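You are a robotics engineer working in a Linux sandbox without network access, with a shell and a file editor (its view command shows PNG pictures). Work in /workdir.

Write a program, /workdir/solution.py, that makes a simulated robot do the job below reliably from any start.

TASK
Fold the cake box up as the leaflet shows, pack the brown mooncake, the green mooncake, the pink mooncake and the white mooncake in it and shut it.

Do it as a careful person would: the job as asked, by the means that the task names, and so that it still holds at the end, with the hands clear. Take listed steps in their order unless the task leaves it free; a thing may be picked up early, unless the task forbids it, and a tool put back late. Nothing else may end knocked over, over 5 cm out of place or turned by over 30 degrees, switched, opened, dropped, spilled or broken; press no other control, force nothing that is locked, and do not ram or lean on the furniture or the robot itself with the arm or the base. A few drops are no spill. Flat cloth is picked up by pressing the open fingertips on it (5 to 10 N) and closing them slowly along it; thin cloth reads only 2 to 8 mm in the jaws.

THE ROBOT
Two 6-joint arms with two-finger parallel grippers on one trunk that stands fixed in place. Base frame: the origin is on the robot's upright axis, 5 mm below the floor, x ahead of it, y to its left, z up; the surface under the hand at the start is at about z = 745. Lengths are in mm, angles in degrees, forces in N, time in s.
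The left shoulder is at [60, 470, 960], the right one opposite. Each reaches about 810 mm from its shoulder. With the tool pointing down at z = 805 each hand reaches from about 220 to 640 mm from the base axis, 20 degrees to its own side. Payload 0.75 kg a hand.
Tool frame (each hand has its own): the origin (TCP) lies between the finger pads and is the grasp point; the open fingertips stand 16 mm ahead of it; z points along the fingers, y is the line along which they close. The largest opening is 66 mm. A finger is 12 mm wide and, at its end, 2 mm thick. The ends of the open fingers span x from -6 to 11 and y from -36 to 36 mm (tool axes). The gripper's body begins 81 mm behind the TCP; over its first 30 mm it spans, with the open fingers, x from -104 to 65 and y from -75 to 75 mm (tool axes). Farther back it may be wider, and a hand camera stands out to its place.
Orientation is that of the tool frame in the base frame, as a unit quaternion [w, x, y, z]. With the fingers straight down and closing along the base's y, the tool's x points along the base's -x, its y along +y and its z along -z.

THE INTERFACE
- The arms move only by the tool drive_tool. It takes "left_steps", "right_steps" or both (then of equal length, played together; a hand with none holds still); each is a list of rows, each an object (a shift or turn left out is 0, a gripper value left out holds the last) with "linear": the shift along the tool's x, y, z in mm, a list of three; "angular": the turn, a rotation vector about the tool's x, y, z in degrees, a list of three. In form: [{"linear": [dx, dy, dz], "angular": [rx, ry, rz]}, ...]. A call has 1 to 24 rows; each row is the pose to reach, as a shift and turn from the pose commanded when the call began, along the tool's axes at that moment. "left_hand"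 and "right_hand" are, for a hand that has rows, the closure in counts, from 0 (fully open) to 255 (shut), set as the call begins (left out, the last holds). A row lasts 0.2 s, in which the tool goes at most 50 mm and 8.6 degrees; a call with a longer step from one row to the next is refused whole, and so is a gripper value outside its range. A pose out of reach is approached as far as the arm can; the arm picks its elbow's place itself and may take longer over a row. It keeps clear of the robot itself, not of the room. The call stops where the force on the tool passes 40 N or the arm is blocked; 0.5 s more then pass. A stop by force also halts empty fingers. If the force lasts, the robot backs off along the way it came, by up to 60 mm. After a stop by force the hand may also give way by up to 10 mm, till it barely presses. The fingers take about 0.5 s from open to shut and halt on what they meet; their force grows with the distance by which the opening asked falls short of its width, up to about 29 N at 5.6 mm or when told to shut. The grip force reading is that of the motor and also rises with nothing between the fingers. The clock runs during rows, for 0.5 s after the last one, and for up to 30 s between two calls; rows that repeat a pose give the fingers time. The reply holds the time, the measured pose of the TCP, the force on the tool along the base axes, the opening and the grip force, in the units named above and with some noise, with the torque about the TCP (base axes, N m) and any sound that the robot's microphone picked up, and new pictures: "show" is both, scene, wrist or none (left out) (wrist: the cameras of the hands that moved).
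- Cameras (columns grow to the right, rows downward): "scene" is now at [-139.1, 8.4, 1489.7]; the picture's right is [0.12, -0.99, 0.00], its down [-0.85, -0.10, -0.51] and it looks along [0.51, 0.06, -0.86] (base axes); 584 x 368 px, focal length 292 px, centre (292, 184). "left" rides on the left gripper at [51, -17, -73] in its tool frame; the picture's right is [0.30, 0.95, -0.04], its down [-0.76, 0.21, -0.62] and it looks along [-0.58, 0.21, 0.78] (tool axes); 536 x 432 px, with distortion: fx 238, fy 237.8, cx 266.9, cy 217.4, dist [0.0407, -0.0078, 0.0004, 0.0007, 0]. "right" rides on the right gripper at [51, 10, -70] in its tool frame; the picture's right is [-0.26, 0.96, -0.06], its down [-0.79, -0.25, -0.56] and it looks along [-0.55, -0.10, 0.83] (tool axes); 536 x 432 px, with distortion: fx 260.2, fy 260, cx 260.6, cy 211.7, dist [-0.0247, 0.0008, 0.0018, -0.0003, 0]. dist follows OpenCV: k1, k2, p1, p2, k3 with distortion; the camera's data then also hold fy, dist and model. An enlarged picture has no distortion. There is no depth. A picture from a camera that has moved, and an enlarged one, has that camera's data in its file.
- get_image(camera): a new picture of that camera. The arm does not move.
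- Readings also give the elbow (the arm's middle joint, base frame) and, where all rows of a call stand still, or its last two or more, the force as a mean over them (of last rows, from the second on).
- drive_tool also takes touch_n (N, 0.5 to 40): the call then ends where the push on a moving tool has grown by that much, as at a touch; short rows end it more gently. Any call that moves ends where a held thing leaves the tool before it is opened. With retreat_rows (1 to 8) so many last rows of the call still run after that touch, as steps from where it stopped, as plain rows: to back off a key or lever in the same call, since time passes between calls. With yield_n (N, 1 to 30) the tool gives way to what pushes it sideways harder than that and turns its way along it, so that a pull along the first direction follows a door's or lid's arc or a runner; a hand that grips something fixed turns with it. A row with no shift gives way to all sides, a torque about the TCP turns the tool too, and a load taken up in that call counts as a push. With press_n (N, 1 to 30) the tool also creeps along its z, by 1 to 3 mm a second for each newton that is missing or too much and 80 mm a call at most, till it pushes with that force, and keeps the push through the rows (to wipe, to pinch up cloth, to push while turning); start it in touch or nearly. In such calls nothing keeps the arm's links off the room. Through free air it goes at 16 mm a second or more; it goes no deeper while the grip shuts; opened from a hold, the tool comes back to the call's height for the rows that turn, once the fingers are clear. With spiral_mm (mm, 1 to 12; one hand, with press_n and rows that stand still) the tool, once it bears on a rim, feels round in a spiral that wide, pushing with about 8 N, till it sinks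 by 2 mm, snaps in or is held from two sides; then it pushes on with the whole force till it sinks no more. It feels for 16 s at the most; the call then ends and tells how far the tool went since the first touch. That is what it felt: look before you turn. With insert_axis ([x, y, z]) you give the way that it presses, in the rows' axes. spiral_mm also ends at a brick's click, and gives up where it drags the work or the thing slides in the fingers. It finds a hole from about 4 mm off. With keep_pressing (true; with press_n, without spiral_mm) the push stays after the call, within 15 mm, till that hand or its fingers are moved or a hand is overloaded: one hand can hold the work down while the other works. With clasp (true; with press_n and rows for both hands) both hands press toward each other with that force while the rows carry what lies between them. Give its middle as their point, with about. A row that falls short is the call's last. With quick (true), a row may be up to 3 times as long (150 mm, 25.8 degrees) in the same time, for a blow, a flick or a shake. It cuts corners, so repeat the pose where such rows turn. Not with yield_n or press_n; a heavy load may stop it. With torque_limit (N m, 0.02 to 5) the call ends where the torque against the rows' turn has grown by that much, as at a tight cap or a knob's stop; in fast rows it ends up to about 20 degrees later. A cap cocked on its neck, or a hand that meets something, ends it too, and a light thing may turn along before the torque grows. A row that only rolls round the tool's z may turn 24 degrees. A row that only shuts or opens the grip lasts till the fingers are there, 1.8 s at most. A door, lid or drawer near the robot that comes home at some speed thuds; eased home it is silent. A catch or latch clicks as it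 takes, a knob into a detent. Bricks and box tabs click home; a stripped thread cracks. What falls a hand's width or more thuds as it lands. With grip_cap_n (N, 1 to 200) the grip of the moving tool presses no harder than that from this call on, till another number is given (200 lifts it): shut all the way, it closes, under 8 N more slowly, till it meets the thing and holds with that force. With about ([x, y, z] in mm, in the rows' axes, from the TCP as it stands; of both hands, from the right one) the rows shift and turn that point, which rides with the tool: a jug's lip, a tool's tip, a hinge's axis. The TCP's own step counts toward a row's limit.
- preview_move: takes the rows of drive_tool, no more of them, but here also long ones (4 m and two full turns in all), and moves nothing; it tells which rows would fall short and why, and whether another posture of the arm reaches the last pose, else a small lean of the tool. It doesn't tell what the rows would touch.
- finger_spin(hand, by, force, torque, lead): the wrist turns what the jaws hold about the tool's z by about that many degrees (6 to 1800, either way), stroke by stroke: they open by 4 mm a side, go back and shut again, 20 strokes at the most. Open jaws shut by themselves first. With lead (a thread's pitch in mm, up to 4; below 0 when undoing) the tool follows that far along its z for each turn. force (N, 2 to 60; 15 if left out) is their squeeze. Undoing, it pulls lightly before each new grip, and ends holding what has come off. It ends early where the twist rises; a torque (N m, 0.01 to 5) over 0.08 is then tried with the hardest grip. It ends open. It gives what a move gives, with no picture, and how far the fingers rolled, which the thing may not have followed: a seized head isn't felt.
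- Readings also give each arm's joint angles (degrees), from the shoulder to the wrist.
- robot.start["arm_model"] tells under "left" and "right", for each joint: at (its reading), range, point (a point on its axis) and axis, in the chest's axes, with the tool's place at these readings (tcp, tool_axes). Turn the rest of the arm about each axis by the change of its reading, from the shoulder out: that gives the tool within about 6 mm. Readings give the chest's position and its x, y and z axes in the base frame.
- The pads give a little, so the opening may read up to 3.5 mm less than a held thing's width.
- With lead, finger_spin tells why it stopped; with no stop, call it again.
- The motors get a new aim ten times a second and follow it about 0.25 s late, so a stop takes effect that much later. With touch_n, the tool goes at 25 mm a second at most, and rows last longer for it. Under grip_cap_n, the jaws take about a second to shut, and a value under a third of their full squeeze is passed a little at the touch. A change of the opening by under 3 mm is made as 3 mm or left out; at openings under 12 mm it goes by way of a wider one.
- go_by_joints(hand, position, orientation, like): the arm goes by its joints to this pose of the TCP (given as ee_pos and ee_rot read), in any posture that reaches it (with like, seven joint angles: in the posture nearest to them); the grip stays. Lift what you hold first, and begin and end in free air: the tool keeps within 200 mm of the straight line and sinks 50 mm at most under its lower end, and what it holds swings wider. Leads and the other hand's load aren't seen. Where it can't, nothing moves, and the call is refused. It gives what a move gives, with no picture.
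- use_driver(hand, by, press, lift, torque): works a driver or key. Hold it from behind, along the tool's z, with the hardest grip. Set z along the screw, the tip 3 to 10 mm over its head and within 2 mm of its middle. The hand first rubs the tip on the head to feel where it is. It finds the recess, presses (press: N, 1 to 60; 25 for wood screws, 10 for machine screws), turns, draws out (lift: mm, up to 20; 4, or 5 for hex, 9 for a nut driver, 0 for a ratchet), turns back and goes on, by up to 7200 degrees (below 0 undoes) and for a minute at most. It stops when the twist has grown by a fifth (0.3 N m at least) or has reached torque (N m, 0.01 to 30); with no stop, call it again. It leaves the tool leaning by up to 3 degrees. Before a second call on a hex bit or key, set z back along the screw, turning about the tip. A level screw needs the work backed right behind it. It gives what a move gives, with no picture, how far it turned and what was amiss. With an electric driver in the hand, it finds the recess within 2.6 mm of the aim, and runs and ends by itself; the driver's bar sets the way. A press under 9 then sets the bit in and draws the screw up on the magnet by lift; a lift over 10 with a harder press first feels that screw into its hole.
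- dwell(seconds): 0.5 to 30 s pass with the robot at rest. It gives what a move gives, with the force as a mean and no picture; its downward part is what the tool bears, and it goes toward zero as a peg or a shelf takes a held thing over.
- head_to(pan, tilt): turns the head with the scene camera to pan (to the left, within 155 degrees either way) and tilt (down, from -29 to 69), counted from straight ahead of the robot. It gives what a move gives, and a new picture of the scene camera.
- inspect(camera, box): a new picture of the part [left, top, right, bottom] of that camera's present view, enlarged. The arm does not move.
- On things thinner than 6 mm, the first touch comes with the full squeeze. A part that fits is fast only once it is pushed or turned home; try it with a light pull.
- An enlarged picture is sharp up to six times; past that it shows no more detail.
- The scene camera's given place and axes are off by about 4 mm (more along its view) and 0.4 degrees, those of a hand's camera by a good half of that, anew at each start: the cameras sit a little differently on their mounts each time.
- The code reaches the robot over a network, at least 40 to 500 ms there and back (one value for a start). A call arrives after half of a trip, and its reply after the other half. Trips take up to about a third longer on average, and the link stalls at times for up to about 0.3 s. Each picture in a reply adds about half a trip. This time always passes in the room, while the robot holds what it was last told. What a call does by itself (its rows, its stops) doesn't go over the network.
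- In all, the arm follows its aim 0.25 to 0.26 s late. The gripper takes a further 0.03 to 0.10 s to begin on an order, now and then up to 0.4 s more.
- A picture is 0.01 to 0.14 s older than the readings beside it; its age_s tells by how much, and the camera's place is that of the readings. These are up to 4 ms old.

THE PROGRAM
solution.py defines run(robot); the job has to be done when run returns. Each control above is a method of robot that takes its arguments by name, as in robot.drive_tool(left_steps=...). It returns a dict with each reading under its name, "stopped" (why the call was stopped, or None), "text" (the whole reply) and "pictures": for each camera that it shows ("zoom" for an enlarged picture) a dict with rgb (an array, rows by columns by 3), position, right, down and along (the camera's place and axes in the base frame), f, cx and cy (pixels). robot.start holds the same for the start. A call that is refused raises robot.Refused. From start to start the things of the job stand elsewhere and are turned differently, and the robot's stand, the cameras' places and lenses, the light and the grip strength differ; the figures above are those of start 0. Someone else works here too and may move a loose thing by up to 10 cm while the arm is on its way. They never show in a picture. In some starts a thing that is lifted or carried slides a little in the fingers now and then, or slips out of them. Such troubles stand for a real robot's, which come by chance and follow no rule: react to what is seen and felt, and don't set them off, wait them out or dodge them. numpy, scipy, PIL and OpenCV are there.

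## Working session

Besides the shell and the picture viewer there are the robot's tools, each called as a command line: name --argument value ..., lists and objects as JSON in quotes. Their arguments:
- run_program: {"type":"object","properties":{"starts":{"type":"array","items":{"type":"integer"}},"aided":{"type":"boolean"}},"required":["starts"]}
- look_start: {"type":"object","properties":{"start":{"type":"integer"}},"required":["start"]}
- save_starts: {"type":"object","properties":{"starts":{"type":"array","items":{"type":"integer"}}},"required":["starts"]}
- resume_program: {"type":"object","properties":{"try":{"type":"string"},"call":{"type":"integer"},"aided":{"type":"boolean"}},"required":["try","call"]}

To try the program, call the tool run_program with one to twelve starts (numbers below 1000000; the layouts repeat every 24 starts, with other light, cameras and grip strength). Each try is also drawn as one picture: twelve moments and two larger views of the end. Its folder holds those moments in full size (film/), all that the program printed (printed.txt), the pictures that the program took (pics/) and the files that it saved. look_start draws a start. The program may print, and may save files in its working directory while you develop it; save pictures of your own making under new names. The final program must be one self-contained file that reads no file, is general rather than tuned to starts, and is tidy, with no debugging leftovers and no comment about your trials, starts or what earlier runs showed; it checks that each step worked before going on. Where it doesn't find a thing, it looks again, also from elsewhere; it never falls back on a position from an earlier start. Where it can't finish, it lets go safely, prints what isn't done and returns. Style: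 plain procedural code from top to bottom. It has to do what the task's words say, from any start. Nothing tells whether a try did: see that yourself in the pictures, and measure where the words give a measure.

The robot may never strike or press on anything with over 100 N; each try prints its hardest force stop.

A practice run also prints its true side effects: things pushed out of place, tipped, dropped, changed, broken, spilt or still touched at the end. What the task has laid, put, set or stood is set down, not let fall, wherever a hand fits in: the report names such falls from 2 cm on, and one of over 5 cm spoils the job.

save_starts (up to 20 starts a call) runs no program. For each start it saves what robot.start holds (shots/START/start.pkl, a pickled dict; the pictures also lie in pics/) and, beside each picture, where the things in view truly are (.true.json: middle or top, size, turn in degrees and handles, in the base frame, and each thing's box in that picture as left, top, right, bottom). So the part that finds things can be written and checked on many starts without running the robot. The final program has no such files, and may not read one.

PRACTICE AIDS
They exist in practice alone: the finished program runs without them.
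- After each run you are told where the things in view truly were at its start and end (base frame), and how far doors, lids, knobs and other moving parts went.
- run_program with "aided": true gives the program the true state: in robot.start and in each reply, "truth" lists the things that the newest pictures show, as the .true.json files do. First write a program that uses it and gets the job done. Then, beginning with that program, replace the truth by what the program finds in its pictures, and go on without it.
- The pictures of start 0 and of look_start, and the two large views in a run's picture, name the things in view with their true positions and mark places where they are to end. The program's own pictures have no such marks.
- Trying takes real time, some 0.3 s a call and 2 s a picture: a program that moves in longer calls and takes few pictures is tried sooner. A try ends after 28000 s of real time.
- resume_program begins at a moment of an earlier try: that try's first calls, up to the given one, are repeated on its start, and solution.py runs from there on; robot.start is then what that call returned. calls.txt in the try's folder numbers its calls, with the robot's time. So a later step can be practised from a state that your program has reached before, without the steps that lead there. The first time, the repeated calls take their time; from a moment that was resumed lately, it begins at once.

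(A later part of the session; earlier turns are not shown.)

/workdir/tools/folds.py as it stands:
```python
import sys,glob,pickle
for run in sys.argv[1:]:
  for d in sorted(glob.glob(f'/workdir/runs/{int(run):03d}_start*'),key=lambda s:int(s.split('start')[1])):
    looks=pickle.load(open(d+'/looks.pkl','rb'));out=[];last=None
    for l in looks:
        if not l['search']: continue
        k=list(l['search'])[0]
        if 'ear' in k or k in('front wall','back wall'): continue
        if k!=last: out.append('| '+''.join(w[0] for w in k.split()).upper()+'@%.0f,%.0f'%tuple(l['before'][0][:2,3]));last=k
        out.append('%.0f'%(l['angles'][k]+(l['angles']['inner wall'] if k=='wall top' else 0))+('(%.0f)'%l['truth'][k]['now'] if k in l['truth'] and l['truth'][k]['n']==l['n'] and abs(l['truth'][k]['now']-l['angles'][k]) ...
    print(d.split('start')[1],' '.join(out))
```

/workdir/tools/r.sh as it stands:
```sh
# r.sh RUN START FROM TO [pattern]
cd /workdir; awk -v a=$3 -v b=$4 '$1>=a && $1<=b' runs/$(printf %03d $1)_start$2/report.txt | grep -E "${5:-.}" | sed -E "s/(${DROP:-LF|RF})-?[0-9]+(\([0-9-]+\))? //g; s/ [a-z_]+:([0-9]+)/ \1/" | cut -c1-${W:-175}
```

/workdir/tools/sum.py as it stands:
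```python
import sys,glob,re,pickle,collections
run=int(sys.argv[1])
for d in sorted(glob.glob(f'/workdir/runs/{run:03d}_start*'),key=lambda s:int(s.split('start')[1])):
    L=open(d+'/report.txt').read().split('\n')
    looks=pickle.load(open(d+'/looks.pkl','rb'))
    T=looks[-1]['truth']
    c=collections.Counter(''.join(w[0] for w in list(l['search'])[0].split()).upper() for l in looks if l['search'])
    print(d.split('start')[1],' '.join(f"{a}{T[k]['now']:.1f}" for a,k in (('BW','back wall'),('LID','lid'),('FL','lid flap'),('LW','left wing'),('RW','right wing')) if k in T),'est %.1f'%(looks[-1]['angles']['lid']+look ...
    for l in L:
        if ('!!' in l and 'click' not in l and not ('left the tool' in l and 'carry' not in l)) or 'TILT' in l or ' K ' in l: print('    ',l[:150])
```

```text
truly, at the start (base frame, mm): cake box middle [488.0, 359.0, 735.0], turned 17.0 degrees; brown mooncake middle [404.0, -74.0, 746.0], turned -170.0 degrees; cake box inside top [487.0, 361.0, 736.0], turned 17.0 degrees; green mooncake middle [425.0, -173.0, 746.0], turned 155.0 degrees; pink mooncake middle [386.0, 68.0, 746.0], turned -88.0 degrees; white mooncake middle [509.0, 15.0, 746.0], turned -137.0 degrees; cake box left side middle [380.0, 326.0, 735.0], turned to -0.0 degrees (shut 90.0, open 0.0); cake box left front ear middle [410.0, 228.0, 735.0], turned to -0.0 degrees (shut 90.0, open 0.0); cake box front wall middle [517.0, 261.0, 735.0], turned to -0.0 degrees (shut 90.0, open 0.0); cake box left back ear middle [351.0, 424.0, 735.0], turned to 0.0 degrees (shut 90.0, open 0.0); cake box wall top middle [526.0, 234.0, 735.0], turned to -0.0 degrees (shut 90.0, open 0.0); cake box back wall middle [458.0, 457.0, 735.0], turned to -0.0 degrees (shut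 90.0, open 0.0); cake box inner wall middle [534.0, 207.0, 735.0], turned to -0.0 degrees (shut 90.0, open 0.0); cake box right side middle [595.0, 392.0, 735.0], turned to -0.0 degrees (shut 90.0, open 0.0); cake box right front ear middle [625.0, 294.0, 735.0], turned to -0.0 degrees (shut 90.0, open 0.0); cake box left lid wing middle [331.0, 523.0, 735.0], turned to 0.0 degrees (shut 90.0, open 0.0)
truly, at the end (base frame, mm): cake box middle [488.0, 359.0, 735.0], turned 17.0 degrees; brown mooncake middle [651.0, -279.0, 746.0], turned 159.0 degrees; cake box inside top [487.0, 361.0, 736.0], turned 17.0 degrees; green mooncake middle [425.0, -173.0, 746.0], turned 155.0 degrees; pink mooncake middle [583.0, -167.0, 746.0], turned -107.0 degrees; white mooncake middle [553.0, -252.0, 746.0], turned 169.0 degrees; cake box left lid wing middle [331.0, 523.0, 735.0], turned to 0.0 degrees (shut 90.0, open 0.0); cake box lid middle [429.0, 550.0, 735.0], turned to 0.0 degrees (shut 90.0, open 0.0); cake box lid flap middle [402.0, 638.0, 735.0], turned to 0.0 degrees (shut 90.0, open 0.0); cake box left back ear middle [351.0, 424.0, 735.0], turned to 0.0 degrees (shut 90.0, open 0.0); cake box back wall middle [458.0, 457.0, 735.0], turned to -0.0 degrees (shut 90.0, open 0.0); cake box right lid wing middle [525.0, 583.0, 735.0], turned to 0.0 degrees (shut 90.0, open 0.0); cake box left side middle [380.0, 326.0, 735.0], turned to -0.0 degrees (shut 90.0, open 0.0); cake box right back ear middle [565.0, 489.0, 735.0], turned to 0.0 degrees (shut 90.0, open 0.0); cake box right side middle [595.0, 392.0, 735.0], turned to -0.0 degrees (shut 90.0, open 0.0); cake box left front ear middle [410.0, 228.0, 735.0], turned to -0.0 degrees (shut 90.0, open 0.0)
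truly, parts that move: cake box left side turns from 90 (shut) to 0 (open) degrees: -0 at the start, -0 to -0 on the way, -0 at the end; cake box left front ear turns from 90 (shut) to 0 (open) degrees: -0 at the start, -0 to -0 on the way, -0 at the end; cake box front wall turns from 90 (shut) to 0 (open) degrees: -0 at the start, -0 to -0 on the way, -0 at the end; cake box left back ear turns from 90 (shut) to 0 (open) degrees: 0 at the start, 0 to 0 on the way, 0 at the end; cake box wall top turns from 90 (shut) to 0 (open) degrees: -0 at the start, -0 to -0 on the way, -0 at the end; cake box back wall turns from 90 (shut) to 0 (open) degrees: -0 at the start, -0 to -0 on the way, -0 at the end; cake box inner wall turns from 90 (shut) to 0 (open) degrees: -0 at the start, -0 to -0 on the way, -0 at the end; cake box right side turns from 90 (shut) to 0 (open) degrees: -0 at the start, -0 to -0 on the way, -0 at the end

start 32: the program did not end by itself; ended at 116 s after 49 calls; force stops 0; side effects: none; picture: runs/065_start32/film.png
truly, at the start (base frame, mm): cake box middle [490.0, 354.0, 737.0], turned 23.0 degrees; brown mooncake middle [445.0, 134.0, 748.0], turned 106.0 degrees; cake box inside top [489.0, 355.0, 738.0], turned 23.0 degrees; green mooncake middle [389.0, 42.0, 748.0], turned -179.0 degrees; pink mooncake middle [512.0, 0.0, 748.0], turned 134.0 degrees; white mooncake middle [312.0, 213.0, 748.0], turned 155.0 degrees; cake box left back ear middle [347.0, 405.0, 737.0], turned to 0.0 degrees (shut 90.0, open 0.0); cake box left lid wing middle [318.0, 502.0, 737.0], turned to 0.0 degrees (shut 90.0, open 0.0); cake box back wall middle [450.0, 448.0, 737.0], turned to -0.0 degrees (shut 90.0, open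 0.0); cake box lid middle [413.0, 538.0, 737.0], turned to 0.0 degrees (shut 90.0, open 0.0); cake box left side middle [386.0, 311.0, 737.0], turned to -0.0 degrees (shut 90.0, open 0.0); cake box lid flap middle [378.0, 623.0, 737.0], turned to 0.0 degrees (shut 90.0, open 0.0); cake box left front ear middle [426.0, 216.0, 737.0], turned to -0.0 degrees (shut 90.0, open 0.0); cake box right lid wing middle [506.0, 579.0, 737.0], turned to 0.0 degrees (shut 90.0, open 0.0); cake box right back ear middle [554.0, 491.0, 737.0], turned to 0.0 degrees (shut 90.0, open 0.0); cake box right side middle [593.0, 397.0, 737.0], turned to -0.0 degrees (shut 90.0, open 0.0)
truly, at the end (base frame, mm): cake box middle [490.0, 354.0, 737.0], turned 23.0 degrees; brown mooncake middle [445.0, 134.0, 748.0], turned 106.0 degrees; cake box inside top [489.0, 355.0, 738.0], turned 23.0 degrees; green mooncake middle [389.0, 42.0, 748.0], turned -179.0 degrees; pink mooncake middle [597.0, -142.0, 748.0], turned 120.0 degrees; white mooncake middle [312.0, 213.0, 748.0], turned 155.0 degrees; cake box left lid wing middle [318.0, 502.0, 737.0], turned to 0.0 degrees (shut 90.0, open 0.0); cake box lid flap middle [378.0, 623.0, 737.0], turned to 0.0 degrees (shut 90.0, open 0.0); cake box lid middle [413.0, 538.0, 737.0], turned to 0.0 degrees (shut 90.0, open 0.0); cake box left back ear middle [347.0, 405.0, 737.0], turned to 0.0 degrees (shut 90.0, open 0.0); cake box back wall middle [450.0, 448.0, 737.0], turned to -0.0 degrees (shut 90.0, open 0.0); cake box right lid wing middle [506.0, 579.0, 737.0], turned to 0.0 degrees (shut 90.0, open 0.0); cake box right back ear middle [554.0, 491.0, 737.0], turned to 0.0 degrees (shut 90.0, open 0.0); cake box left side middle [386.0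, 311.0, 737.0], turned to -0.0 degrees (shut 90.0, open 0.0); cake box right side middle [593.0, 397.0, 737.0], turned to -0.0 degrees (shut 90.0, open 0.0); cake box left front ear middle [426.0, 216.0, 737.0], turned to -0.0 degrees (shut 90.0, open 0.0)
truly, parts that move: cake box left back ear turns from 90 (shut) to 0 (open) degrees: 0 at the start, 0 to 0 on the way, 0 at the end; cake box left lid wing turns from 90 (shut) to 0 (open) degrees: 0 at the start, 0 to 0 on the way, 0 at the end; cake box back wall turns from 90 (shut) to 0 (open) degrees: -0 at the start, -0 to -0 on the way, -0 at the end; cake box lid turns from 90 (shut) to 0 (open) degrees: 0 at the start, 0 to 0 on the way, 0 at the end; cake box left side turns from 90 (shut) to 0 (open) degrees: -0 at the start, -0 to -0 on the way, -0 at the end; cake box lid flap turns from 90 (shut) to 0 (open) degrees: 0 at the start, 0 to 0 on the way, 0 at the end; cake box left front ear turns from 90 (shut) to 0 (open) degrees: -0 at the start, -0 to -0 on the way, -0 at the end; cake box right lid wing turns from 90 (shut) to 0 (open) degrees: 0 at the start, 0 to 0 on the way, 0 at the end
```

```bash
cd /workdir && python3 tools/sum.py 65; python3 tools/folds.py 65
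```

```text
Traceback (most recent call last):
  File "/workdir/tools/sum.py", line 5, in <module>
    looks=pickle.load(open(d+'/looks.pkl','rb'))
                      ~~~~^^^^^^^^^^^^^^^^^^^^^
FileNotFoundError: [Errno 2] No such file or directory: '/workdir/runs/065_start2/looks.pkl'
Traceback (most recent call last):
  File "/workdir/tools/folds.py", line 4, in <module>
    looks=pickle.load(open(d+'/looks.pkl','rb'));out=[];last=None
                      ~~~~^^^^^^^^^^^^^^^^^^^^^
FileNotFoundError: [Errno 2] No such file or directory: '/workdir/runs/065_start2/looks.pkl'
```

```bash
cd /workdir && grep -E " == " runs/065_start14/report.txt; DROP='LB|RB' W=200 sh tools/r.sh 65 14 370 700 ' L |!!' | grep -v "left the tool"
```

```text
153 == step 1 t319 real 456
297 == step 2 t560 real 857
387 == step 3 t760 real 1157
375 L 1369 t725 at 386,-11,0 m0.00 LS84 RS78 LF83 RF83 | box -6,-2,-2 y-0 t0
385 L 1369 t753 at 390,-11,-1 m0.01 LS84 RS79 LF83 RF83 | box -6,-2,-2 y-0 t0
388 L 912 t760 at 388,-13,-1 m0.01 LS84 RS79 LF83 RF83 | box -6,-2,-2 y-1 t0
417 L 1430 t813 at 390,-9,-2 m0.01 LS84 RS79 LF83 RF83 WT-3(0) IW48(44) | box -5,-2,-2 y-0 t0
435 L 1430 t844 at 392,-2,-2 m0.01 LS84 RS79 LF83 RF83 WT18(8) IW51(60) | box -5,-2,-2 y-0 t0
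461 L 1402 t893 at 396,-8,-2 m0.02 LS84(88) RS79(88) LF83(90) RF83(90) FW92 WT53 IW133(121) | box -6,-1,-2 y-1 t0
507 L 1439 t968 at 378,-564,3 m0.09 LS34(88) RS14(88) LF14(89) RF49(89) FW38(88) WT5(49) IW46(98) | box -96,56,146 y-5 t39
537 L 1402 t1086 at 304,-552,-16 m0.08 LS34(87) RS14(83) LF14(85) RF49(83) FW76(51) WT66(37) IW109(72) | box -19,16,9 y3 t8
547 !! 1407 stopped in row 23 (right hand): the force on the tool passed its limit at 40 N (the readings are from after th
547 !! attempt failed roll_front stopped in row 23 (right hand): the force on the tool passed its limit at 40 N (
558 L 1439 t1150 at 290,-535,-19 m0.09 LS34(87) RS14(83) LF14(85) RF49(84) FW63(49) WT51(38) IW102(68) | box -9,7,9 y6 t9
587 L 1402 t1236 at 312,-506,-19 m0.08 LS34(87) RS14(83) LF14(83) RF49(77) FW78(37) WT49(38) IW127(72) | box -19,33,20 y4 t4
644 L 1439 t1406 at 334,-432,-10 m0.10 LS34(87) RS14(82) LF14(83) RF49(77) FW37 WT39 IW35(72) | box -16,6,26 y-0 t2
644 !! FAILED the tabs didn't click
```

```bash
cd /workdir && DROP='LB|RB' W=170 sh tools/r.sh 65 14 440 507; sed -n 1398,1420p runs/065_start14/solution.py; ls runs/065_start14/pics | grep png | awk -F_ '$1>440 && $1<510'
```

```text
441 . 1387 | r 21.2,-156.3,32.1 e -0.8,-0.9,0.3 g66/0 F -2,-2,-2
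442 . 1388 | r 23.6,-111.9,24.1 e 1.6,-4.5,-0.7 g66/0 F -2,-4,-1
444 . 1392 | r 21.0,-57.4,55.4 e -1.0,1.8,-0.1 g66/0 F 1,1,-1
445 . 1395 | r 22.6,-62.8,50.8 e 0.6,-0.2,-0.2 g52/0 F 2,3,1
446 . 1395 | r 22.2,-64.4,41.4 e 0.2,-1.8,-6.1 g49/2 F 0,0,1
447 . 1395 | r 22.2,-61.7,41.4 e 0.2,-0.0,1.4 g46/1 F 1,1,6
448 . 1395 | r 22.1,-61.5,31.5 e 0.1,0.8,0.6 g43/2 F 1,2,3
449 . 1395 | r 20.6,-62.1,27.0 e -1.4,3.2,2.0 g36/2 F 1,1,5
450 . 1395 | r 19.8,-60.7,25.9 e -2.2,6.9,4.2 g29/2 F 1,2,3
451 !! 1395 stopped in row 3 (right hand): the held thing left the tool; the commanded pose is now the measured one
452 !! 1395 stopped in row 1 (right hand): the held thing left the tool; the commanded pose is now the measured one
453 . 1395 | r 19.2,-64.5,21.1 e -2.8,5.6,2.2 g19/2 F -0,1,4
454 . 1395 | r 19.2,-67.3,18.8 e -2.8,5.8,0.3 g12/6 F -0,2,1
455 !! 1396 stopped in row 4 (right hand): the held thing left the tool; the commanded pose is now the measured one
459 !! 1401 stopped in row 3 (right hand): the held thing left the tool; the commanded pose is now the measured one
461 L 1402 t893 at 396,-8,-2 m0.02 LS84(88) RS79(88) LF83(90) RF83(90) FW92 WT53 IW133(121) | box -6,-1,-2 y-1 t0
462 !! 1403 stopped in row 10 (right hand): the held thing left the tool; the commanded pose is now the measured one
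464 . 1404 | l -66.0,-68.2,65.5 e -1.0,2.8,2.5 g0/0 F 1,-1,-1
465 . 1406 | l -66.4,-66.0,53.1 e -1.4,5.0,0.1 g0/0 F -0,1,3
466 . 1407 | r 16.0,-73.2,12.6 e -6.0,-0.1,-7.9 g11/2 F -2,-0,-3
467 . 1408 | r 17.0,-74.0,13.7 e -5.0,-0.9,-6.8 g9/7 F -1,-0,-3
468 . 1409 | l -65.4,-65.9,53.0 e -0.4,5.1,-0.0 g0/0 F 0,0,14
469 . 1410 | l -65.5,-65.6,52.0 e -0.5,5.4,-1.0 g0/0 F -0,1,23 R 2,-3,22
470 . 1411 | r 16.1,-75.2,0.3 e -1.0,-1.4,-7.4 g9/7 F 0,0,7
471 . 1412 | r 16.1,-75.2,0.2 e -0.0,0.1,-0.1 g9/7 F 0,0,1
472 . 1413 | r 16.0,-76.2,0.2 e -0.1,-1.0,-0.1 g18/0 F -0,-0,1
473 . 1414 | r 18.1,-73.5,19.6 e -3.9,-0.9,-2.9 g18/2 F -1,-1,-1
474 . 1406 | l -67.7,-58.1,31.1 e -2.7,12.9,-21.9 g0/0 F 0,-1,-3
475 . 1407 | r 22.1,-74.6,19.4 e 0.1,-1.5,-1.1 g10/2 F -0,-0,-0
476 . 1408 | r 20.4,-76.0,18.9 e -1.6,-2.9,-1.6 g9/12 F -0,-1,1
477 . 1409 | l -70.1,-55.0,27.8 e -5.1,16.0,-25.2 g0/0 F 1,-1,3
478 . 1410 | l -71.1,-51.0,23.7 e -6.1,20.0,-29.3 g0/0 F 1,-1,12
479 . 1411 | r 12.4,-77.8,0.8 e -5.5,-4.2,-12.0 g9/13 F 0,0,3
480 . 1412 | r 12.4,-77.8,0.7 e -0.0,-0.0,-0.1 g9/14 F 0,0,0
481 . 1413 | r 12.0,-79.0,0.6 e -0.4,-1.2,-0.2 g18/0 F -0,-0,0
482 . 1414 | r 17.3,-73.4,18.9 e -4.7,-0.8,-3.6 g18/2 F -2,-1,-1
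483 . 1406 | l -68.7,-56.9,28.9 e -3.7,14.1,-24.1 g0/0 F 1,-1,-5
484 . 1407 | r 20.6,-75.0,17.9 e -1.4,-1.9,-2.6 g10/4 F -0,-0,-1
485 . 1408 | r 20.4,-75.5,17.8 e -1.6,-2.4,-2.7 g9/16 F -0,-0,-1
486 . 1409 | l -71.3,-53.6,25.4 e -6.3,17.4,-27.6 g0/0 F 1,-1,3
487 . 1410 | l -73.9,-47.8,19.3 e -8.9,23.2,-33.7 g0/0 F 1,-1,12
488 . 1411 | r 12.9,-76.2,1.7 e -4.2,-4.0,-10.3 g9/16 F 0,0,4
489 . 1412 | r 12.9,-76.2,1.6 e -0.0,-0.0,-0.1 g9/16 F -0,-0,0
490 . 1413 | r 12.2,-77.0,0.2 e -0.7,-0.8,-1.4 g18/0 F -0,-1,2
491 . 1414 | r 15.7,-72.6,18.6 e -6.3,-0.0,-3.9 g18/1 F -2,-1,-1
492 . 1417 | l -66.1,-68.3,67.8 e -1.1,2.7,4.8 g0/0 F 1,-2,-6
494 . 1419 | r 20.2,-74.6,20.6 e -1.8,-2.0,-1.9 g30/1 F -1,-1,-0
507 L 1439 t968 at 378,-564,3 m0.09 LS34(88) RS14(88) LF14(89) RF49(89) FW38(88) WT5(49) IW46(98) | box -96,56,146 y-5 t39
        raise RuntimeError("the inner wall didn't come down")
    T = pose(rot(-X, 5) @ rot(Y, -25) @ tool(-90, 0), [-65, -71, 53])
    swing("left", pose(here("left")[:3, :3], [-60, 120, 120]))
    swing("left", pose(T[:3, :3], [-80, 220, 120]))
    look({"front wall": (88, 92), "wall top": (50, 62), "inner wall": (112, 128)})
    swing("left", shift([-20, 0, 38]) @ T)
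    move("left", shift(10 * Z) @ T, mm=15)
    for press in (22, 25, 28):
        move("left", T, mm=3, press=3)
        move("right", wall_grip(2, 22, 0, 11), gap=11, mm=4)
        move("right", gap=0, grip_cap_n=7, rest=3)
        move("left", T, press=14)
        move("left", T, press=press, rest=3)
        move("right", shift(-6 * Z) @ here("right"), mm=2, press=12, rest=5)
        move("right", here("right"))
        move("right", gap=18, rest=5)
        move("right", wall_grip(5, 24, 0, 18), mm=6)
        if S["clicks"]:
            break
    move("left", shift(10 * Z) @ T, mm=15)
    move("left", shift([-15, 40, 25]) @ T, shift([-15, 150, 60]) @ T)
    move("right", gap=30, rest=1)

466_zoom.png
485_zoom.png
```

```bash
cd /workdir && for d in runs/06[145]_start*; do n=$(grep -n "heard: click" $d/report.txt | head -1 | cut -d: -f1); [ -z "$n" ] && continue; echo "${d#runs/}: $(grep ' L roll_front' $d/report.txt | head -1 | sed -E 's/.*(FW.*)/\1/') :: $(grep -A12 ' L roll_front' $d/report.txt | sed -n '3,11p' | sed -E 's/.*heard.*/CLICK/; s/.*\| ([lr]) (-?[0-9]+)[.0-9]*,([-.0-9]+),([-.0-9]+) e .*F (.*,)(-?[0-9]+)( R.*)?/\1\3,\4/' | tr '\n' ' ')" | cut -c1-210; done
```

```text
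061_start0: FW92 WT50(53) IW123 | box 2,-2,-0 y-1 t0 :: l-70.1,56.3 r-73.4,15.0 r-71.4,17.5 l-70.3,56.3 CLICK l-69.1,54.5 r-72.0,2.3 r-72.1,1.1 r-72.6,1.2 
061_start10: FW91 WT48(57) IW136(121) | box 0,4,-0 y0 t0 :: l-73.9,56.7 r-75.9,15.5 r-76.1,15.6 l-73.6,56.2 l-73.6,55.8 CLICK r-75.8,12.9 r-76.0,13.0 r-77.8,9.2 
061_start4: FW92 WT48(55) IW130(120) | box 0,2,-1 y0 t0 :: l-71.2,56.4 r-74.4,15.2 r-74.7,15.3 l-71.1,55.7 l-70.9,55.5 CLICK r-73.1,11.5 r-73.2,11.5 r-75.1,9.2 
061_start5: FW91 WT47(52) IW130(121) | box 1,-0,-1 y-0 t0 :: l-72.2,58.2 r-72.5,19.9 r-73.4,19.9 l-71.6,57.1 CLICK l-70.2,55.2 r-75.3,8.1 r-75.3,6.4 r-75.2,6.3 
061_start6: FW91 WT53 IW131(121) | box -4,-6,-0 y-1 t0 :: l-69.2,58.7 l-70.4,54.9 r-74.1,16.1 r-74.2,16.0 l-71.3,54.2 l-70.0,52.6 CLICK r-75.5,0.8 r-75.3,0.6 
061_start7: FW92 WT52 IW132(121) | box 1,2,-2 y-0 t0 :: l-70.3,60.6 l-66.9,44.0 r-76.2,18.6 r-76.1,18.7 l-58.7,28.8 l-57.8,28.0 r-77.7,3.6 r-77.8,1.6 r-78.6,1.0 
061_start8: FW92 WT56 IW126(119) | box -1,1,-2 y-1 t0 :: l-71.2,56.4 r-74.4,13.0 r-74.9,13.5 l-72.1,56.0 l-72.1,55.8 CLICK r-75.7,0.1 r-75.7,0.1 r-76.2,0.2 
061_start9: FW92 WT61(56) IW124(120) | box -2,2,-2 y0 t0 :: l-70.1,54.8 r-77.3,15.0 r-79.1,15.9 l-71.7,54.9 l-71.2,54.2 CLICK r-80.2,5.4 r-80.3,5.1 r-82.0,3.6 
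064_start0: FW92 WT52 IW129(121) | box 1,-2,-1 y-0 t0 :: l-68.5,56.0 r-72.8,19.2 r-73.3,19.0 l-68.5,55.4 CLICK l-67.4,53.2 r-75.0,2.2 r-75.1,1.2 r-74.9,1.3 
064_start10: FW91 WT45(55) IW130(120) | box 1,5,0 y-0 t0 :: l-69.1,56.2 r-73.0,14.5 r-72.5,14.9 l-69.1,55.7 l-68.2,54.4 CLICK r-73.6,0.8 r-73.6,0.9 r-76.3,0.8 
064_start11: FW91 WT52 IW127(121) | box 3,4,-2 y-0 t0 :: l-68.9,55.8 r-75.5,12.8 r-76.3,13.0 l-68.8,55.6 CLICK l-67.9,53.3 r-77.9,0.6 r-77.9,0.7 r-80.1,0.9 
064_start19: FW91 WT63(55) IW126(120) | box 2,-2,-0 y-0 t0 :: l-69.8,56.4 r-74.7,14.4 r-75.6,15.2 l-70.3,55.7 l-69.6,53.9 CLICK r-76.4,1.8 r-76.4,1.0 r-77.3,1.2 
064_start3: FW92 WT53 IW129(120) | box -5,3,-2 y-0 t0 :: l-70.3,54.2 r-74.2,15.9 r-74.4,15.9 l-70.1,53.8 CLICK l-69.1,51.9 r-75.4,2.4 r-75.6,1.5 r-77.5,0.7 
064_start5: FW92 WT52 IW129(121) | box 1,-0,-2 y-1 t0 :: l-72.1,57.6 r-74.0,18.8 r-74.4,19.9 l-70.5,56.9 l-70.4,56.7 CLICK r-74.2,12.0 r-74.2,11.8 r-75.2,10.8 
064_start7: FW92 WT47(55) IW133(120) | box 1,3,-2 y-0 t0 :: l-70.3,55.5 r-73.1,16.5 r-74.4,16.9 l-70.4,54.8 l-70.3,54.6 CLICK r-74.4,13.9 r-74.6,14.0 r-74.6,14.0 
064_start8: FW92 WT67(55) IW121 | box -1,1,-2 y-0 t0 :: l-71.0,56.5 r-74.7,13.0 r-75.3,13.6 l-71.2,55.6 l-70.2,54.1 CLICK r-75.9,0.1 r-75.9,-0.2 r-76.8,-0.1 
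065_start16: FW91 WT51(55) IW133(120) | box 1,2,-2 y0 t0 :: l-71.3,56.2 r-75.9,17.0 r-76.4,17.3 l-71.5,55.9 l-70.3,54.6 CLICK r-77.1,4.6 r-77.1,3.5 r-79.9,0.6 
065_start17: FW91 WT61(55) IW128(120) | box -4,0,-1 y0 t0 :: l-70.6,56.2 450 !! roll_front:1407 stopped in row 3 (right hand): the held thing left the tool; the commanded pose is now the measured one r-73.4,15.
065_start18: FW91 WT58(53) IW129(120) | box -0,2,-2 y0 t0 :: l-69.7,55.6 r-73.1,19.1 r-73.5,19.1 l-69.7,54.8 l-69.1,54.3 CLICK r-73.7,9.1 r-73.9,8.4 r-74.1,8.4 
065_start2: FW91 WT61(55) IW127(120) | box -2,5,0 y0 t0 :: l-69.1,60.5 l-70.7,56.7 r-75.4,11.4 r-76.0,11.5 l-71.0,56.0 CLICK l-69.9,54.0 r-76.3,0.8 r-76.4,0.9 
```

```bash
cd /workdir && wc -l src/*.py && cat src/a_geom.py src/b_motion.py
```

```text
  209 src/a_geom.py
  230 src/b_motion.py
  157 src/c_vision.py
  352 src/d_look.py
  213 src/e_cakes.py
  407 src/f_fold.py
   40 src/g_run.py
 1608 total
"""Folds the roll-end cake box, packs the four mooncakes and shuts it.

Lengths are in mm, angles in degrees, forces in N. Poses are 4 x 4 matrices. The box frame has its origin
on the middle of the box's floor, with y toward the lid and z up. A hand's pose is that of the point
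between its fingertips.
"""
from contextlib import suppress
from itertools import product

import cv2
import numpy as np
from scipy.optimize import least_squares, linear_sum_assignment
from scipy.spatial.transform import Rotation

X, Y, Z = np.eye(3)
HANDS = ("left", "right")
SIDE = {"left": 1, "right": -1}

# What the program knows of the robot and the work; run() fills it.
S = {}


# ---------------------------------------------------------------- geometry

def unit(v):
    return np.asarray(v, float) / np.linalg.norm(v)


def sin(a):
    return np.sin(np.radians(a))


def cos(a):
    return np.cos(np.radians(a))


def bearing(x, y):
    return np.degrees(np.arctan2(y, x))


def rot(axis, angle):
    return cv2.Rodrigues(unit(axis) * np.radians(angle))[0]


def pose(R, p):
    T = np.eye(4)
    T[:3, :3], T[:3, 3] = R, p
    return T


def shift(p):
    return pose(np.eye(3), p)


def inv(T):
    return np.linalg.inv(T)


def at(T, points):
    return np.asarray(points, float) @ T[:3, :3].T + T[:3, 3]


def twist(v):
    """The pose of a shift v[:3] and a rotation vector v[3:]."""
    return pose(cv2.Rodrigues(np.radians(v[3:]))[0], v[:3])


def untwist(T):
    return np.r_[T[:3, 3], Rotation.from_matrix(T[:3, :3]).as_rotvec(degrees=True)]


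def between(A, B, u):
    return A @ twist(u * untwist(inv(A) @ B))


def apart(A, B):
    """Distance and angle between two poses."""
    return np.linalg.norm(untwist(inv(A) @ B).reshape(2, 3), axis=1)


def level(x, y, z, turn):
    return pose(rot(Z, turn), [x, y, z])


def heading(T):
    return bearing(T[0, 0], T[1, 0])


# ---------------------------------------------------------------- the box

def mirrored(half):
    return half + [(-x, y) for x, y in reversed(half)]


def box_panels():
    """Each panel's parent, a point of its crease, the direction away from the crease, and its flat outline."""
    rows = {
        "floor": (None, (0, 0), Y, mirrored([(86.5, -76.6), (86.5, 76.6)])),
        "front wall": ("floor", (0, -76.6), -Y, mirrored([(88.5, -127.5), (88.5, -76.6)])),
        "wall top": ("front wall", (0, -127.5), -Y, mirrored([(84, -134.3), (84.4, -127.5)])),
        "inner wall": ("wall top", (0, -134.3), -Y, mirrored(
            [(29.7, -183.5), (32.7, -186.5), (63, -186.5), (66, -183.5), (81, -183.5), (84, -134.3)])),
        "back wall": ("floor", (0, 76.6), Y, mirrored([(86.7, 76.6), (86.7, 127.5)])),
        "lid": ("back wall", (0, 127.5), Y, mirrored([(82.6, 127.5), (82.6, 271)])),
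        "lid flap": ("lid", (0, 271), Y, mirrored([(77, 271), (65.3, 313)])),
    }
    side = [(86.5, -73.1), (138, -73.1), (138, 73.1), (86.5, 73.1)]
    ear = [(136, 73.1), (136, 112.5), (126, 132.5), (90.3, 132.5), (90.3, 73.1)]
    wing = [(82.1, 135), (91, 136.5), (99, 141.5), (108, 151), (117, 164.5), (125.3, 181), (125.3, 247), (82.1, 265)]
    for name, s in (("left", -1), ("right", 1)):
        rows[name + " side"] = ("floor", (86.5 * s, 0), s * X, np.multiply(side, (s, 1)))
        rows[name + " wing"] = ("lid", (82.1 * s, 214), s * X, np.multiply(wing, (s, 1)))
        for end, t in ((" front ear", -1), (" back ear", 1)):
            rows[name + end] = (name + " side", (86.5 * s, 73.1 * t), t * Y, np.multiply(ear, (s, t)))
    panels = {}
    for name, (parent, crease, out, outline) in rows.items():
        outline = np.array(outline, np.float32)
        if cv2.contourArea(outline, True) < 0:
            outline = outline[::-1].copy()
        panels[name] = {"parent": parent, "crease": np.r_[crease, -CARD / 2], "out": out, "outline": outline}
    return panels


CARD = 3
PANELS = box_panels()


def on_blank(p):
    return any(cv2.pointPolygonTest(q["outline"], (float(p[0]), float(p[1])), False) >= 0 for q in PANELS.values())


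def panel_edges(name):
    """The ends and the outward normal of each edge of a flat panel."""
    corners = np.pad(PANELS[name]["outline"].astype(float), ((0, 0), (0, 1)))
    return [(a, b, unit(np.cross(b - a, Z))) for a, b in zip(corners, np.roll(corners, -1, 0))]


def panel_faces(name):
    """The corners, normal and redness of each face of a flat panel; cut edges are not red."""
    edges = panel_edges(name)
    top = np.array([a for a, _, _ in edges])
    rims = [(np.array([a, b, b - CARD * Z, a - CARD * Z]), n, 1 if on_blank((a + b + n) / 2) else .45)
            for a, b, n in edges]
    return rims + [(top, Z, 1), (top - CARD * Z, -Z, 1)]


FACES = {name: panel_faces(name) for name in PANELS}


def folded(name, angles):
    """The motion that takes a panel from the flat blank to its place at these fold angles."""
    panel = PANELS[name]
    if panel["parent"] is None:
        return np.eye(4)
    R = rot([panel["out"][1], -panel["out"][0], 0], angles[name])
    return folded(panel["parent"], angles) @ pose(R, panel["crease"] - R @ panel["crease"])


# ---------------------------------------------------------------- the arms

TIP = shift([2.5, 0, 16])
DOWN = np.diag([-1., 1, -1])


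def shoulder(hand):
    return np.array([60., 470 * SIDE[hand], 960])


def span(hand, p):
    """How far a point of the base frame lies from the hand's shoulder, seen from above."""
    return np.hypot(*(p - shoulder(hand))[:2])


def forward(hand, q):
    """The tool's pose, the elbow and the wrist at six joint angles."""
    s = SIDE[hand]
    upper = rot(Z, -s * q[0]) @ rot(Y, q[1])
    fore = upper @ rot(Y, q[2] - 90)
    R = fore @ rot(X, -s * q[3]) @ rot(Y, q[4]) @ rot(X, -s * q[5]) @ rot(Y, 90)
    elbow = shoulder(hand) + upper @ [59.55, 0, 300]
    wrist = elbow + 300 * fore[:, 0]
    return pose(R, wrist + 199.7 * R[:, 2]), elbow, wrist


def joints_for(hand, T):
    """The six joint angles for a tool pose; beyond reach, those of the stretched arm."""
    s = SIDE[hand]
    w = at(T, [0, 0, -199.7]) - shoulder(hand)
    a, b = 305.85, 300
    d = min(np.linalg.norm(w), a + b - 1e-3)
    swing, rise = bearing(w[0], w[1]), bearing(np.hypot(w[0], w[1]), w[2])
    upper = 78.773 - rise - np.degrees(np.arccos((a * a + d * d - b * b) / (2 * a * d)))
    fore = np.degrees(np.arccos((b * b + d * d - a * a) / (2 * b * d))) - rise
    M = (rot(Z, swing) @ rot(Y, fore)).T @ T[:3, :3] @ rot(Y, -90)
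    return np.array([-s * swing, upper, fore + 90 - upper, -s * bearing(-M[2, 0], M[1, 0]),
                     np.degrees(np.arccos(np.clip(M[0, 0], -1, 1))), -s * bearing(M[0, 2], M[0, 1])])


def reachable(hand, T):
    """Whether the fingertips can take this pose in the base frame with a margin at every joint."""
    q = joints_for(hand, T @ inv(TIP))
    inside = np.all(q > [-100, -30, 36, -85, 25, -165]) and np.all(q < [100, 66, 140, 85, 121, 165])
    return inside and forward(hand, q)[2][0] > 200


def tool(azimuth, tilt, roll=0):
    """The fingers pointing down, tipped toward an azimuth and rolled about themselves."""
    return rot(Z, azimuth) @ rot(Y, -tilt) @ DOWN @ rot(Z, roll)


# ---------------------------------------------------------------- moving

# Stiffness of the joints, in N m a radian.
STIFFNESS = np.array([65, 255, 240, 78, 37, 10.4])
JOINT_RANGE = [-174, -100, 8, -174, -104, -174], [174, 69.5, 175, 174, 125, 174]


def read_pose(hand):
    w, x, y, z = S["reply"][hand + "_ee_rot"]
    return pose(Rotation.from_quat([x, y, z, w]).as_matrix(), S["reply"][hand + "_ee_pos"])


def read_joints(hand):
    """The joint angles, finer than they are reported."""
    T = read_pose(hand)
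    T[:3, :3] = between(T, forward(hand, np.delete(S["reply"][hand + "_joint angles"], 2))[0], .5)[:3, :3]
    return joints_for(hand, T)


def opening(hand):
    return S["reply"][hand + "_finger_gap"]


def stand(hand, errors):
    """How the arm as a whole sits off its nominal place."""
    return shift(shoulder(hand)) @ twist(errors[6:12]) @ shift(-shoulder(hand))


def true_pose(hand, q, errors):
    """The tool's pose at these joint readings, given the errors of the joints, the stand and the camera."""
    return stand(hand, errors) @ forward(hand, q + errors[:6])[0]


def readings_for(hand, T):
    """The joint readings at which the fingertips truly take a pose in the box frame."""
    errors = S["errors"][hand]
    return joints_for(hand, inv(stand(hand, errors)) @ S["box"] @ T @ inv(TIP)) - errors[:6]


def here(hand):
    return inv(S["box"]) @ true_pose(hand, read_joints(hand), S["errors"][hand]) @ TIP


def slack(hand, q):
    """The least and the most by which each joint rests off its command, from weight and friction."""
    T, elbow, wrist = forward(hand, q)
    e, f, t = np.diff([shoulder(hand), elbow, wrist, T[:3, 3]], axis=0) @ rot(Z, -SIDE[hand] * q[0])[:, 0]
    return (np.array([-.31, -.05 + .0013 * e + .0007 * f, .08, -.1, -.05 + .0015 * t, -.28]),
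            np.array([.31, .2 + .005 * e + .0026 * f + .001 * t, .62 + .0013 * f, .1, .18 + .0015 * t, .22]))


def give(hand, q, force):
    """How far the joints give when the fingertips push with this force."""
    p = np.array([at(forward(hand, q + e)[0], TIP[:3, 3]) for e in np.eye(7, 6) * .01])
    return np.degrees((p[:6] - p[6]) / np.radians(.01) / 1000 @ force / STIFFNESS)


def subdivide(ways, mm, deg):
    """Splits the hands' equally long lists of poses into steps of at most mm and deg, without the first pose."""
    steps = {hand: [] for hand in ways}
    for legs in zip(*(zip(way, way[1:]) for way in ways.values())):
        count = int(max(np.max(apart(A, B) / (mm, deg)) for A, B in legs)) + 1
        for hand, (A, B) in zip(ways, legs):
            steps[hand] += [between(A, B, (k + 1) / count) for k in range(count)]
    return steps


def padded(ways):
    count = max(len(way) for way in ways.values())
    return {hand: way + way[-1:] * (count - len(way)) for hand, way in ways.items()}


def drive(commands, gaps, rest, **options):
    """Plays tool poses in the base frame and rest rows after them; returns why it was stopped, or None."""
    rows = subdivide(padded({hand: [S["command"][hand]] + way for hand, way in commands.items()}), 48, 8.4)
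    rows = {hand: way + way[-1:] * rest for hand, way in rows.items()}
    for hand, gap in gaps.items():
        options[hand + "_hand"] = round(255 * (1 - float(np.clip(gap / 66, 0, 1))))
    for first in range(0, max(map(len, rows.values())), 24):
        for hand, way in rows.items():
            steps = [untwist(inv(S["command"][hand]) @ T).tolist() for T in way[first:first + 24]]
            options[hand + "_steps"] = [{"linear": v[:3], "angular": v[3:]} for v in steps]
        reply = S["reply"] = S["robot"].drive_tool(**options)
        S["command"].update({hand: way[first:first + 24][-1] for hand, way in rows.items()})
        S["clicks"] += reply["text"].count("click")
        if reply["stopped"] or "out of reach" in reply["text"]:
            return reply["stopped"] or "a pose was out of reach"
    return None


def commands_for(hand, way, force):
    """The commands that make the soft arm follow a way in the box frame and come to push with this force."""
    before = S["push"][hand]
    ramp = int(np.linalg.norm(force - before) / 4.01) + 1
    last = read_joints(hand)
    low, high = slack(hand, last)
    lag = np.clip((high - last + joints_for(hand, S["command"][hand])) / (high - low), 0, 1)
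    commands = []
    for k, T in enumerate(way + way[-1:] * (ramp - len(way))):
        q = readings_for(hand, T)
        lag, last = np.clip(lag + (q - last) / .15, 0, 1), q
        low, high = slack(hand, q)
        lead = give(hand, q, S["box"][:3, :3] @ (before + (force - before) * min(1, (k + 1) / ramp)))
        q = q + lead - high + np.clip(lag + lead / .3, 0, 1) * (high - low)
        commands.append(forward(hand, np.clip(q, *JOINT_RANGE))[0])
    S["aim"][hand], S["push"][hand] = S["box"] @ way[-1], force
    return commands


def move_both(ways, gaps=None, forces=None, mm=30, deg=6, rest=0, loaded=False, **options):
    """Moves the hands through lists of poses in the box frame, by at most mm and deg a row.

    A stop raises RuntimeError. The exception is card that slides out of the jaws, as it is meant to in folding:
    then both hands take up their aims and forces again.
    """
    steps = subdivide(padded({hand: [here(hand)] + way for hand, way in ways.items()}), mm, deg) if ways else {}
    commands = {hand: [S["command"][hand]] for hand in gaps or {}}
    for hand, way in steps.items():
        commands[hand] = commands_for(hand, way, (forces or {}).get(hand, 0 * Z))
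    for _ in range(4):
        stop = drive(commands, gaps or {}, rest, **options)
        if stop is None:
            return
        forces, S["push"] = S["push"], {hand: 0 * Z for hand in HANDS}
        for hand in HANDS:
            q = read_joints(hand)
            S["command"][hand] = forward(hand, q - np.mean(slack(hand, q), 0))[0]
            S["adrift"].add(hand)
        if loaded or "left the tool" not in stop:
            break
        steps = subdivide({hand: [here(hand), inv(S["box"]) @ S["aim"][hand]] for hand in HANDS}, min(mm, 10), deg)
        commands = {hand: commands_for(hand, steps[hand], forces[hand]) for hand in HANDS}
    raise RuntimeError(stop)


def move(hand, *way, gap=None, press=0, **options):
    """Moves one hand through poses in the box frame, pressing down with so many newtons."""
    move_both({hand: list(way)} if way else {}, None if gap is None else {hand: gap}, {hand: -press * Z}, **options)


def swing(hand, T, **options):
    """Goes to a pose through free air, with every joint turning evenly."""
    errors = S["errors"][hand]
    way = np.linspace(read_joints(hand), readings_for(hand, T), 7)[1:]
    move(hand, *(inv(S["box"]) @ true_pose(hand, q, errors) @ TIP for q in way), mm=45, deg=8, **options)


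def jump(hand, T):
    """Sends the tool to a pose in the base frame outright, so that its command is known exactly."""
    x, y, z, w = Rotation.from_matrix(T[:3, :3]).as_quat().tolist()
    S["reply"] = S["robot"].go_by_joints(hand=hand, position=T[:3, 3].tolist(), orientation=[w, x, y, z],
                                         like=np.insert(joints_for(hand, T), 2, 0).tolist())
    S["command"][hand], S["aim"][hand], S["push"][hand] = T, S["box"] @ here(hand), 0 * Z
    S["adrift"].discard(hand)


def rise(hand, height=90, **options):
    """Lifts the fingertips clear of the box. After a stop, this is where the hand's command is set anew."""
    T = here(hand)
    if T[2, 3] < height - 5:
        move(hand, shift((height - T[2, 3]) * Z) @ T, **options)
    if hand in S["adrift"]:
        jump(hand, shift(10 * Z) @ read_pose(hand))


def aside(hand):
    return pose(DOWN, [300, 560 * SIDE[hand], 980])


def safe_height():
    return max(120, box_points(S["angles"])[:, 2].max() + 30)


def park(*hands):
    """Takes the hands out of the scene camera's view, first away from each other."""
    for hand in hands:
        if apart(here("left"), here("right"))[0] < 250:
            T = shift(max(65 - here(hand)[2, 3], 0) * Z) @ here(hand)
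            move(hand, T, shift([0, 170 * SIDE[hand], max(safe_height() - T[2, 3], 0)]) @ T)
        rise(hand, safe_height())
        T = inv(S["box"]) @ aside(hand) @ TIP
        if apart(here(hand), T)[0] > 40:
            swing(hand, T)


def wait(seconds):
    S["reply"] = S["robot"].dwell(seconds=seconds)
    S["clicks"] += S["reply"]["text"].count("click")


def let_go(hand):
    """Eases the jaws open and draws the hand back from whatever it touches."""
    T = here(hand)
    for back, wider in ((6, 6), (45, 20)) if T[2, 3] < 100 else ():
        with suppress(RuntimeError):
            move(hand, T @ shift(-back * Z), gap=opening(hand) + wider, mm=10)


def attempt(hands, skill, *arguments):
    """Runs a skill and tells whether it ran through; if not, these hands let go, so that it can be tried again."""
    try:
        skill(*arguments)
        return True
    except RuntimeError:
        for hand in hands:
            let_go(hand)
        return False


def facing(hand, p):
    """The direction from the hand's shoulder to a point, as an azimuth in the box frame."""
    return bearing(*(np.asarray(p) - at(inv(S["box"]), shoulder(hand)))[:2])


def astride(hand, p, direction):
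    """The fingers pointing down at a point and closing along a direction, with the lesser roll of the wrist."""
    choices = [tool(bearing(*direction[:2]) + turn, 0) for turn in (-90, 90)]
    return min(choices, key=lambda R: abs(readings_for(hand, pose(R, p))[5]))


def leaned(hand, T):
    """The pose with the hand leaning toward its shoulder, as far as the arm needs to reach it."""
    axis = rot(Z, facing(hand, T[:3, 3])) @ -Y
    for angle in np.arange(0, 60, .5):
        U = pose(rot(axis, angle) @ T[:3, :3], T[:3, 3])
        if readings_for(hand, U)[2] > 46:
            break
    return U
```

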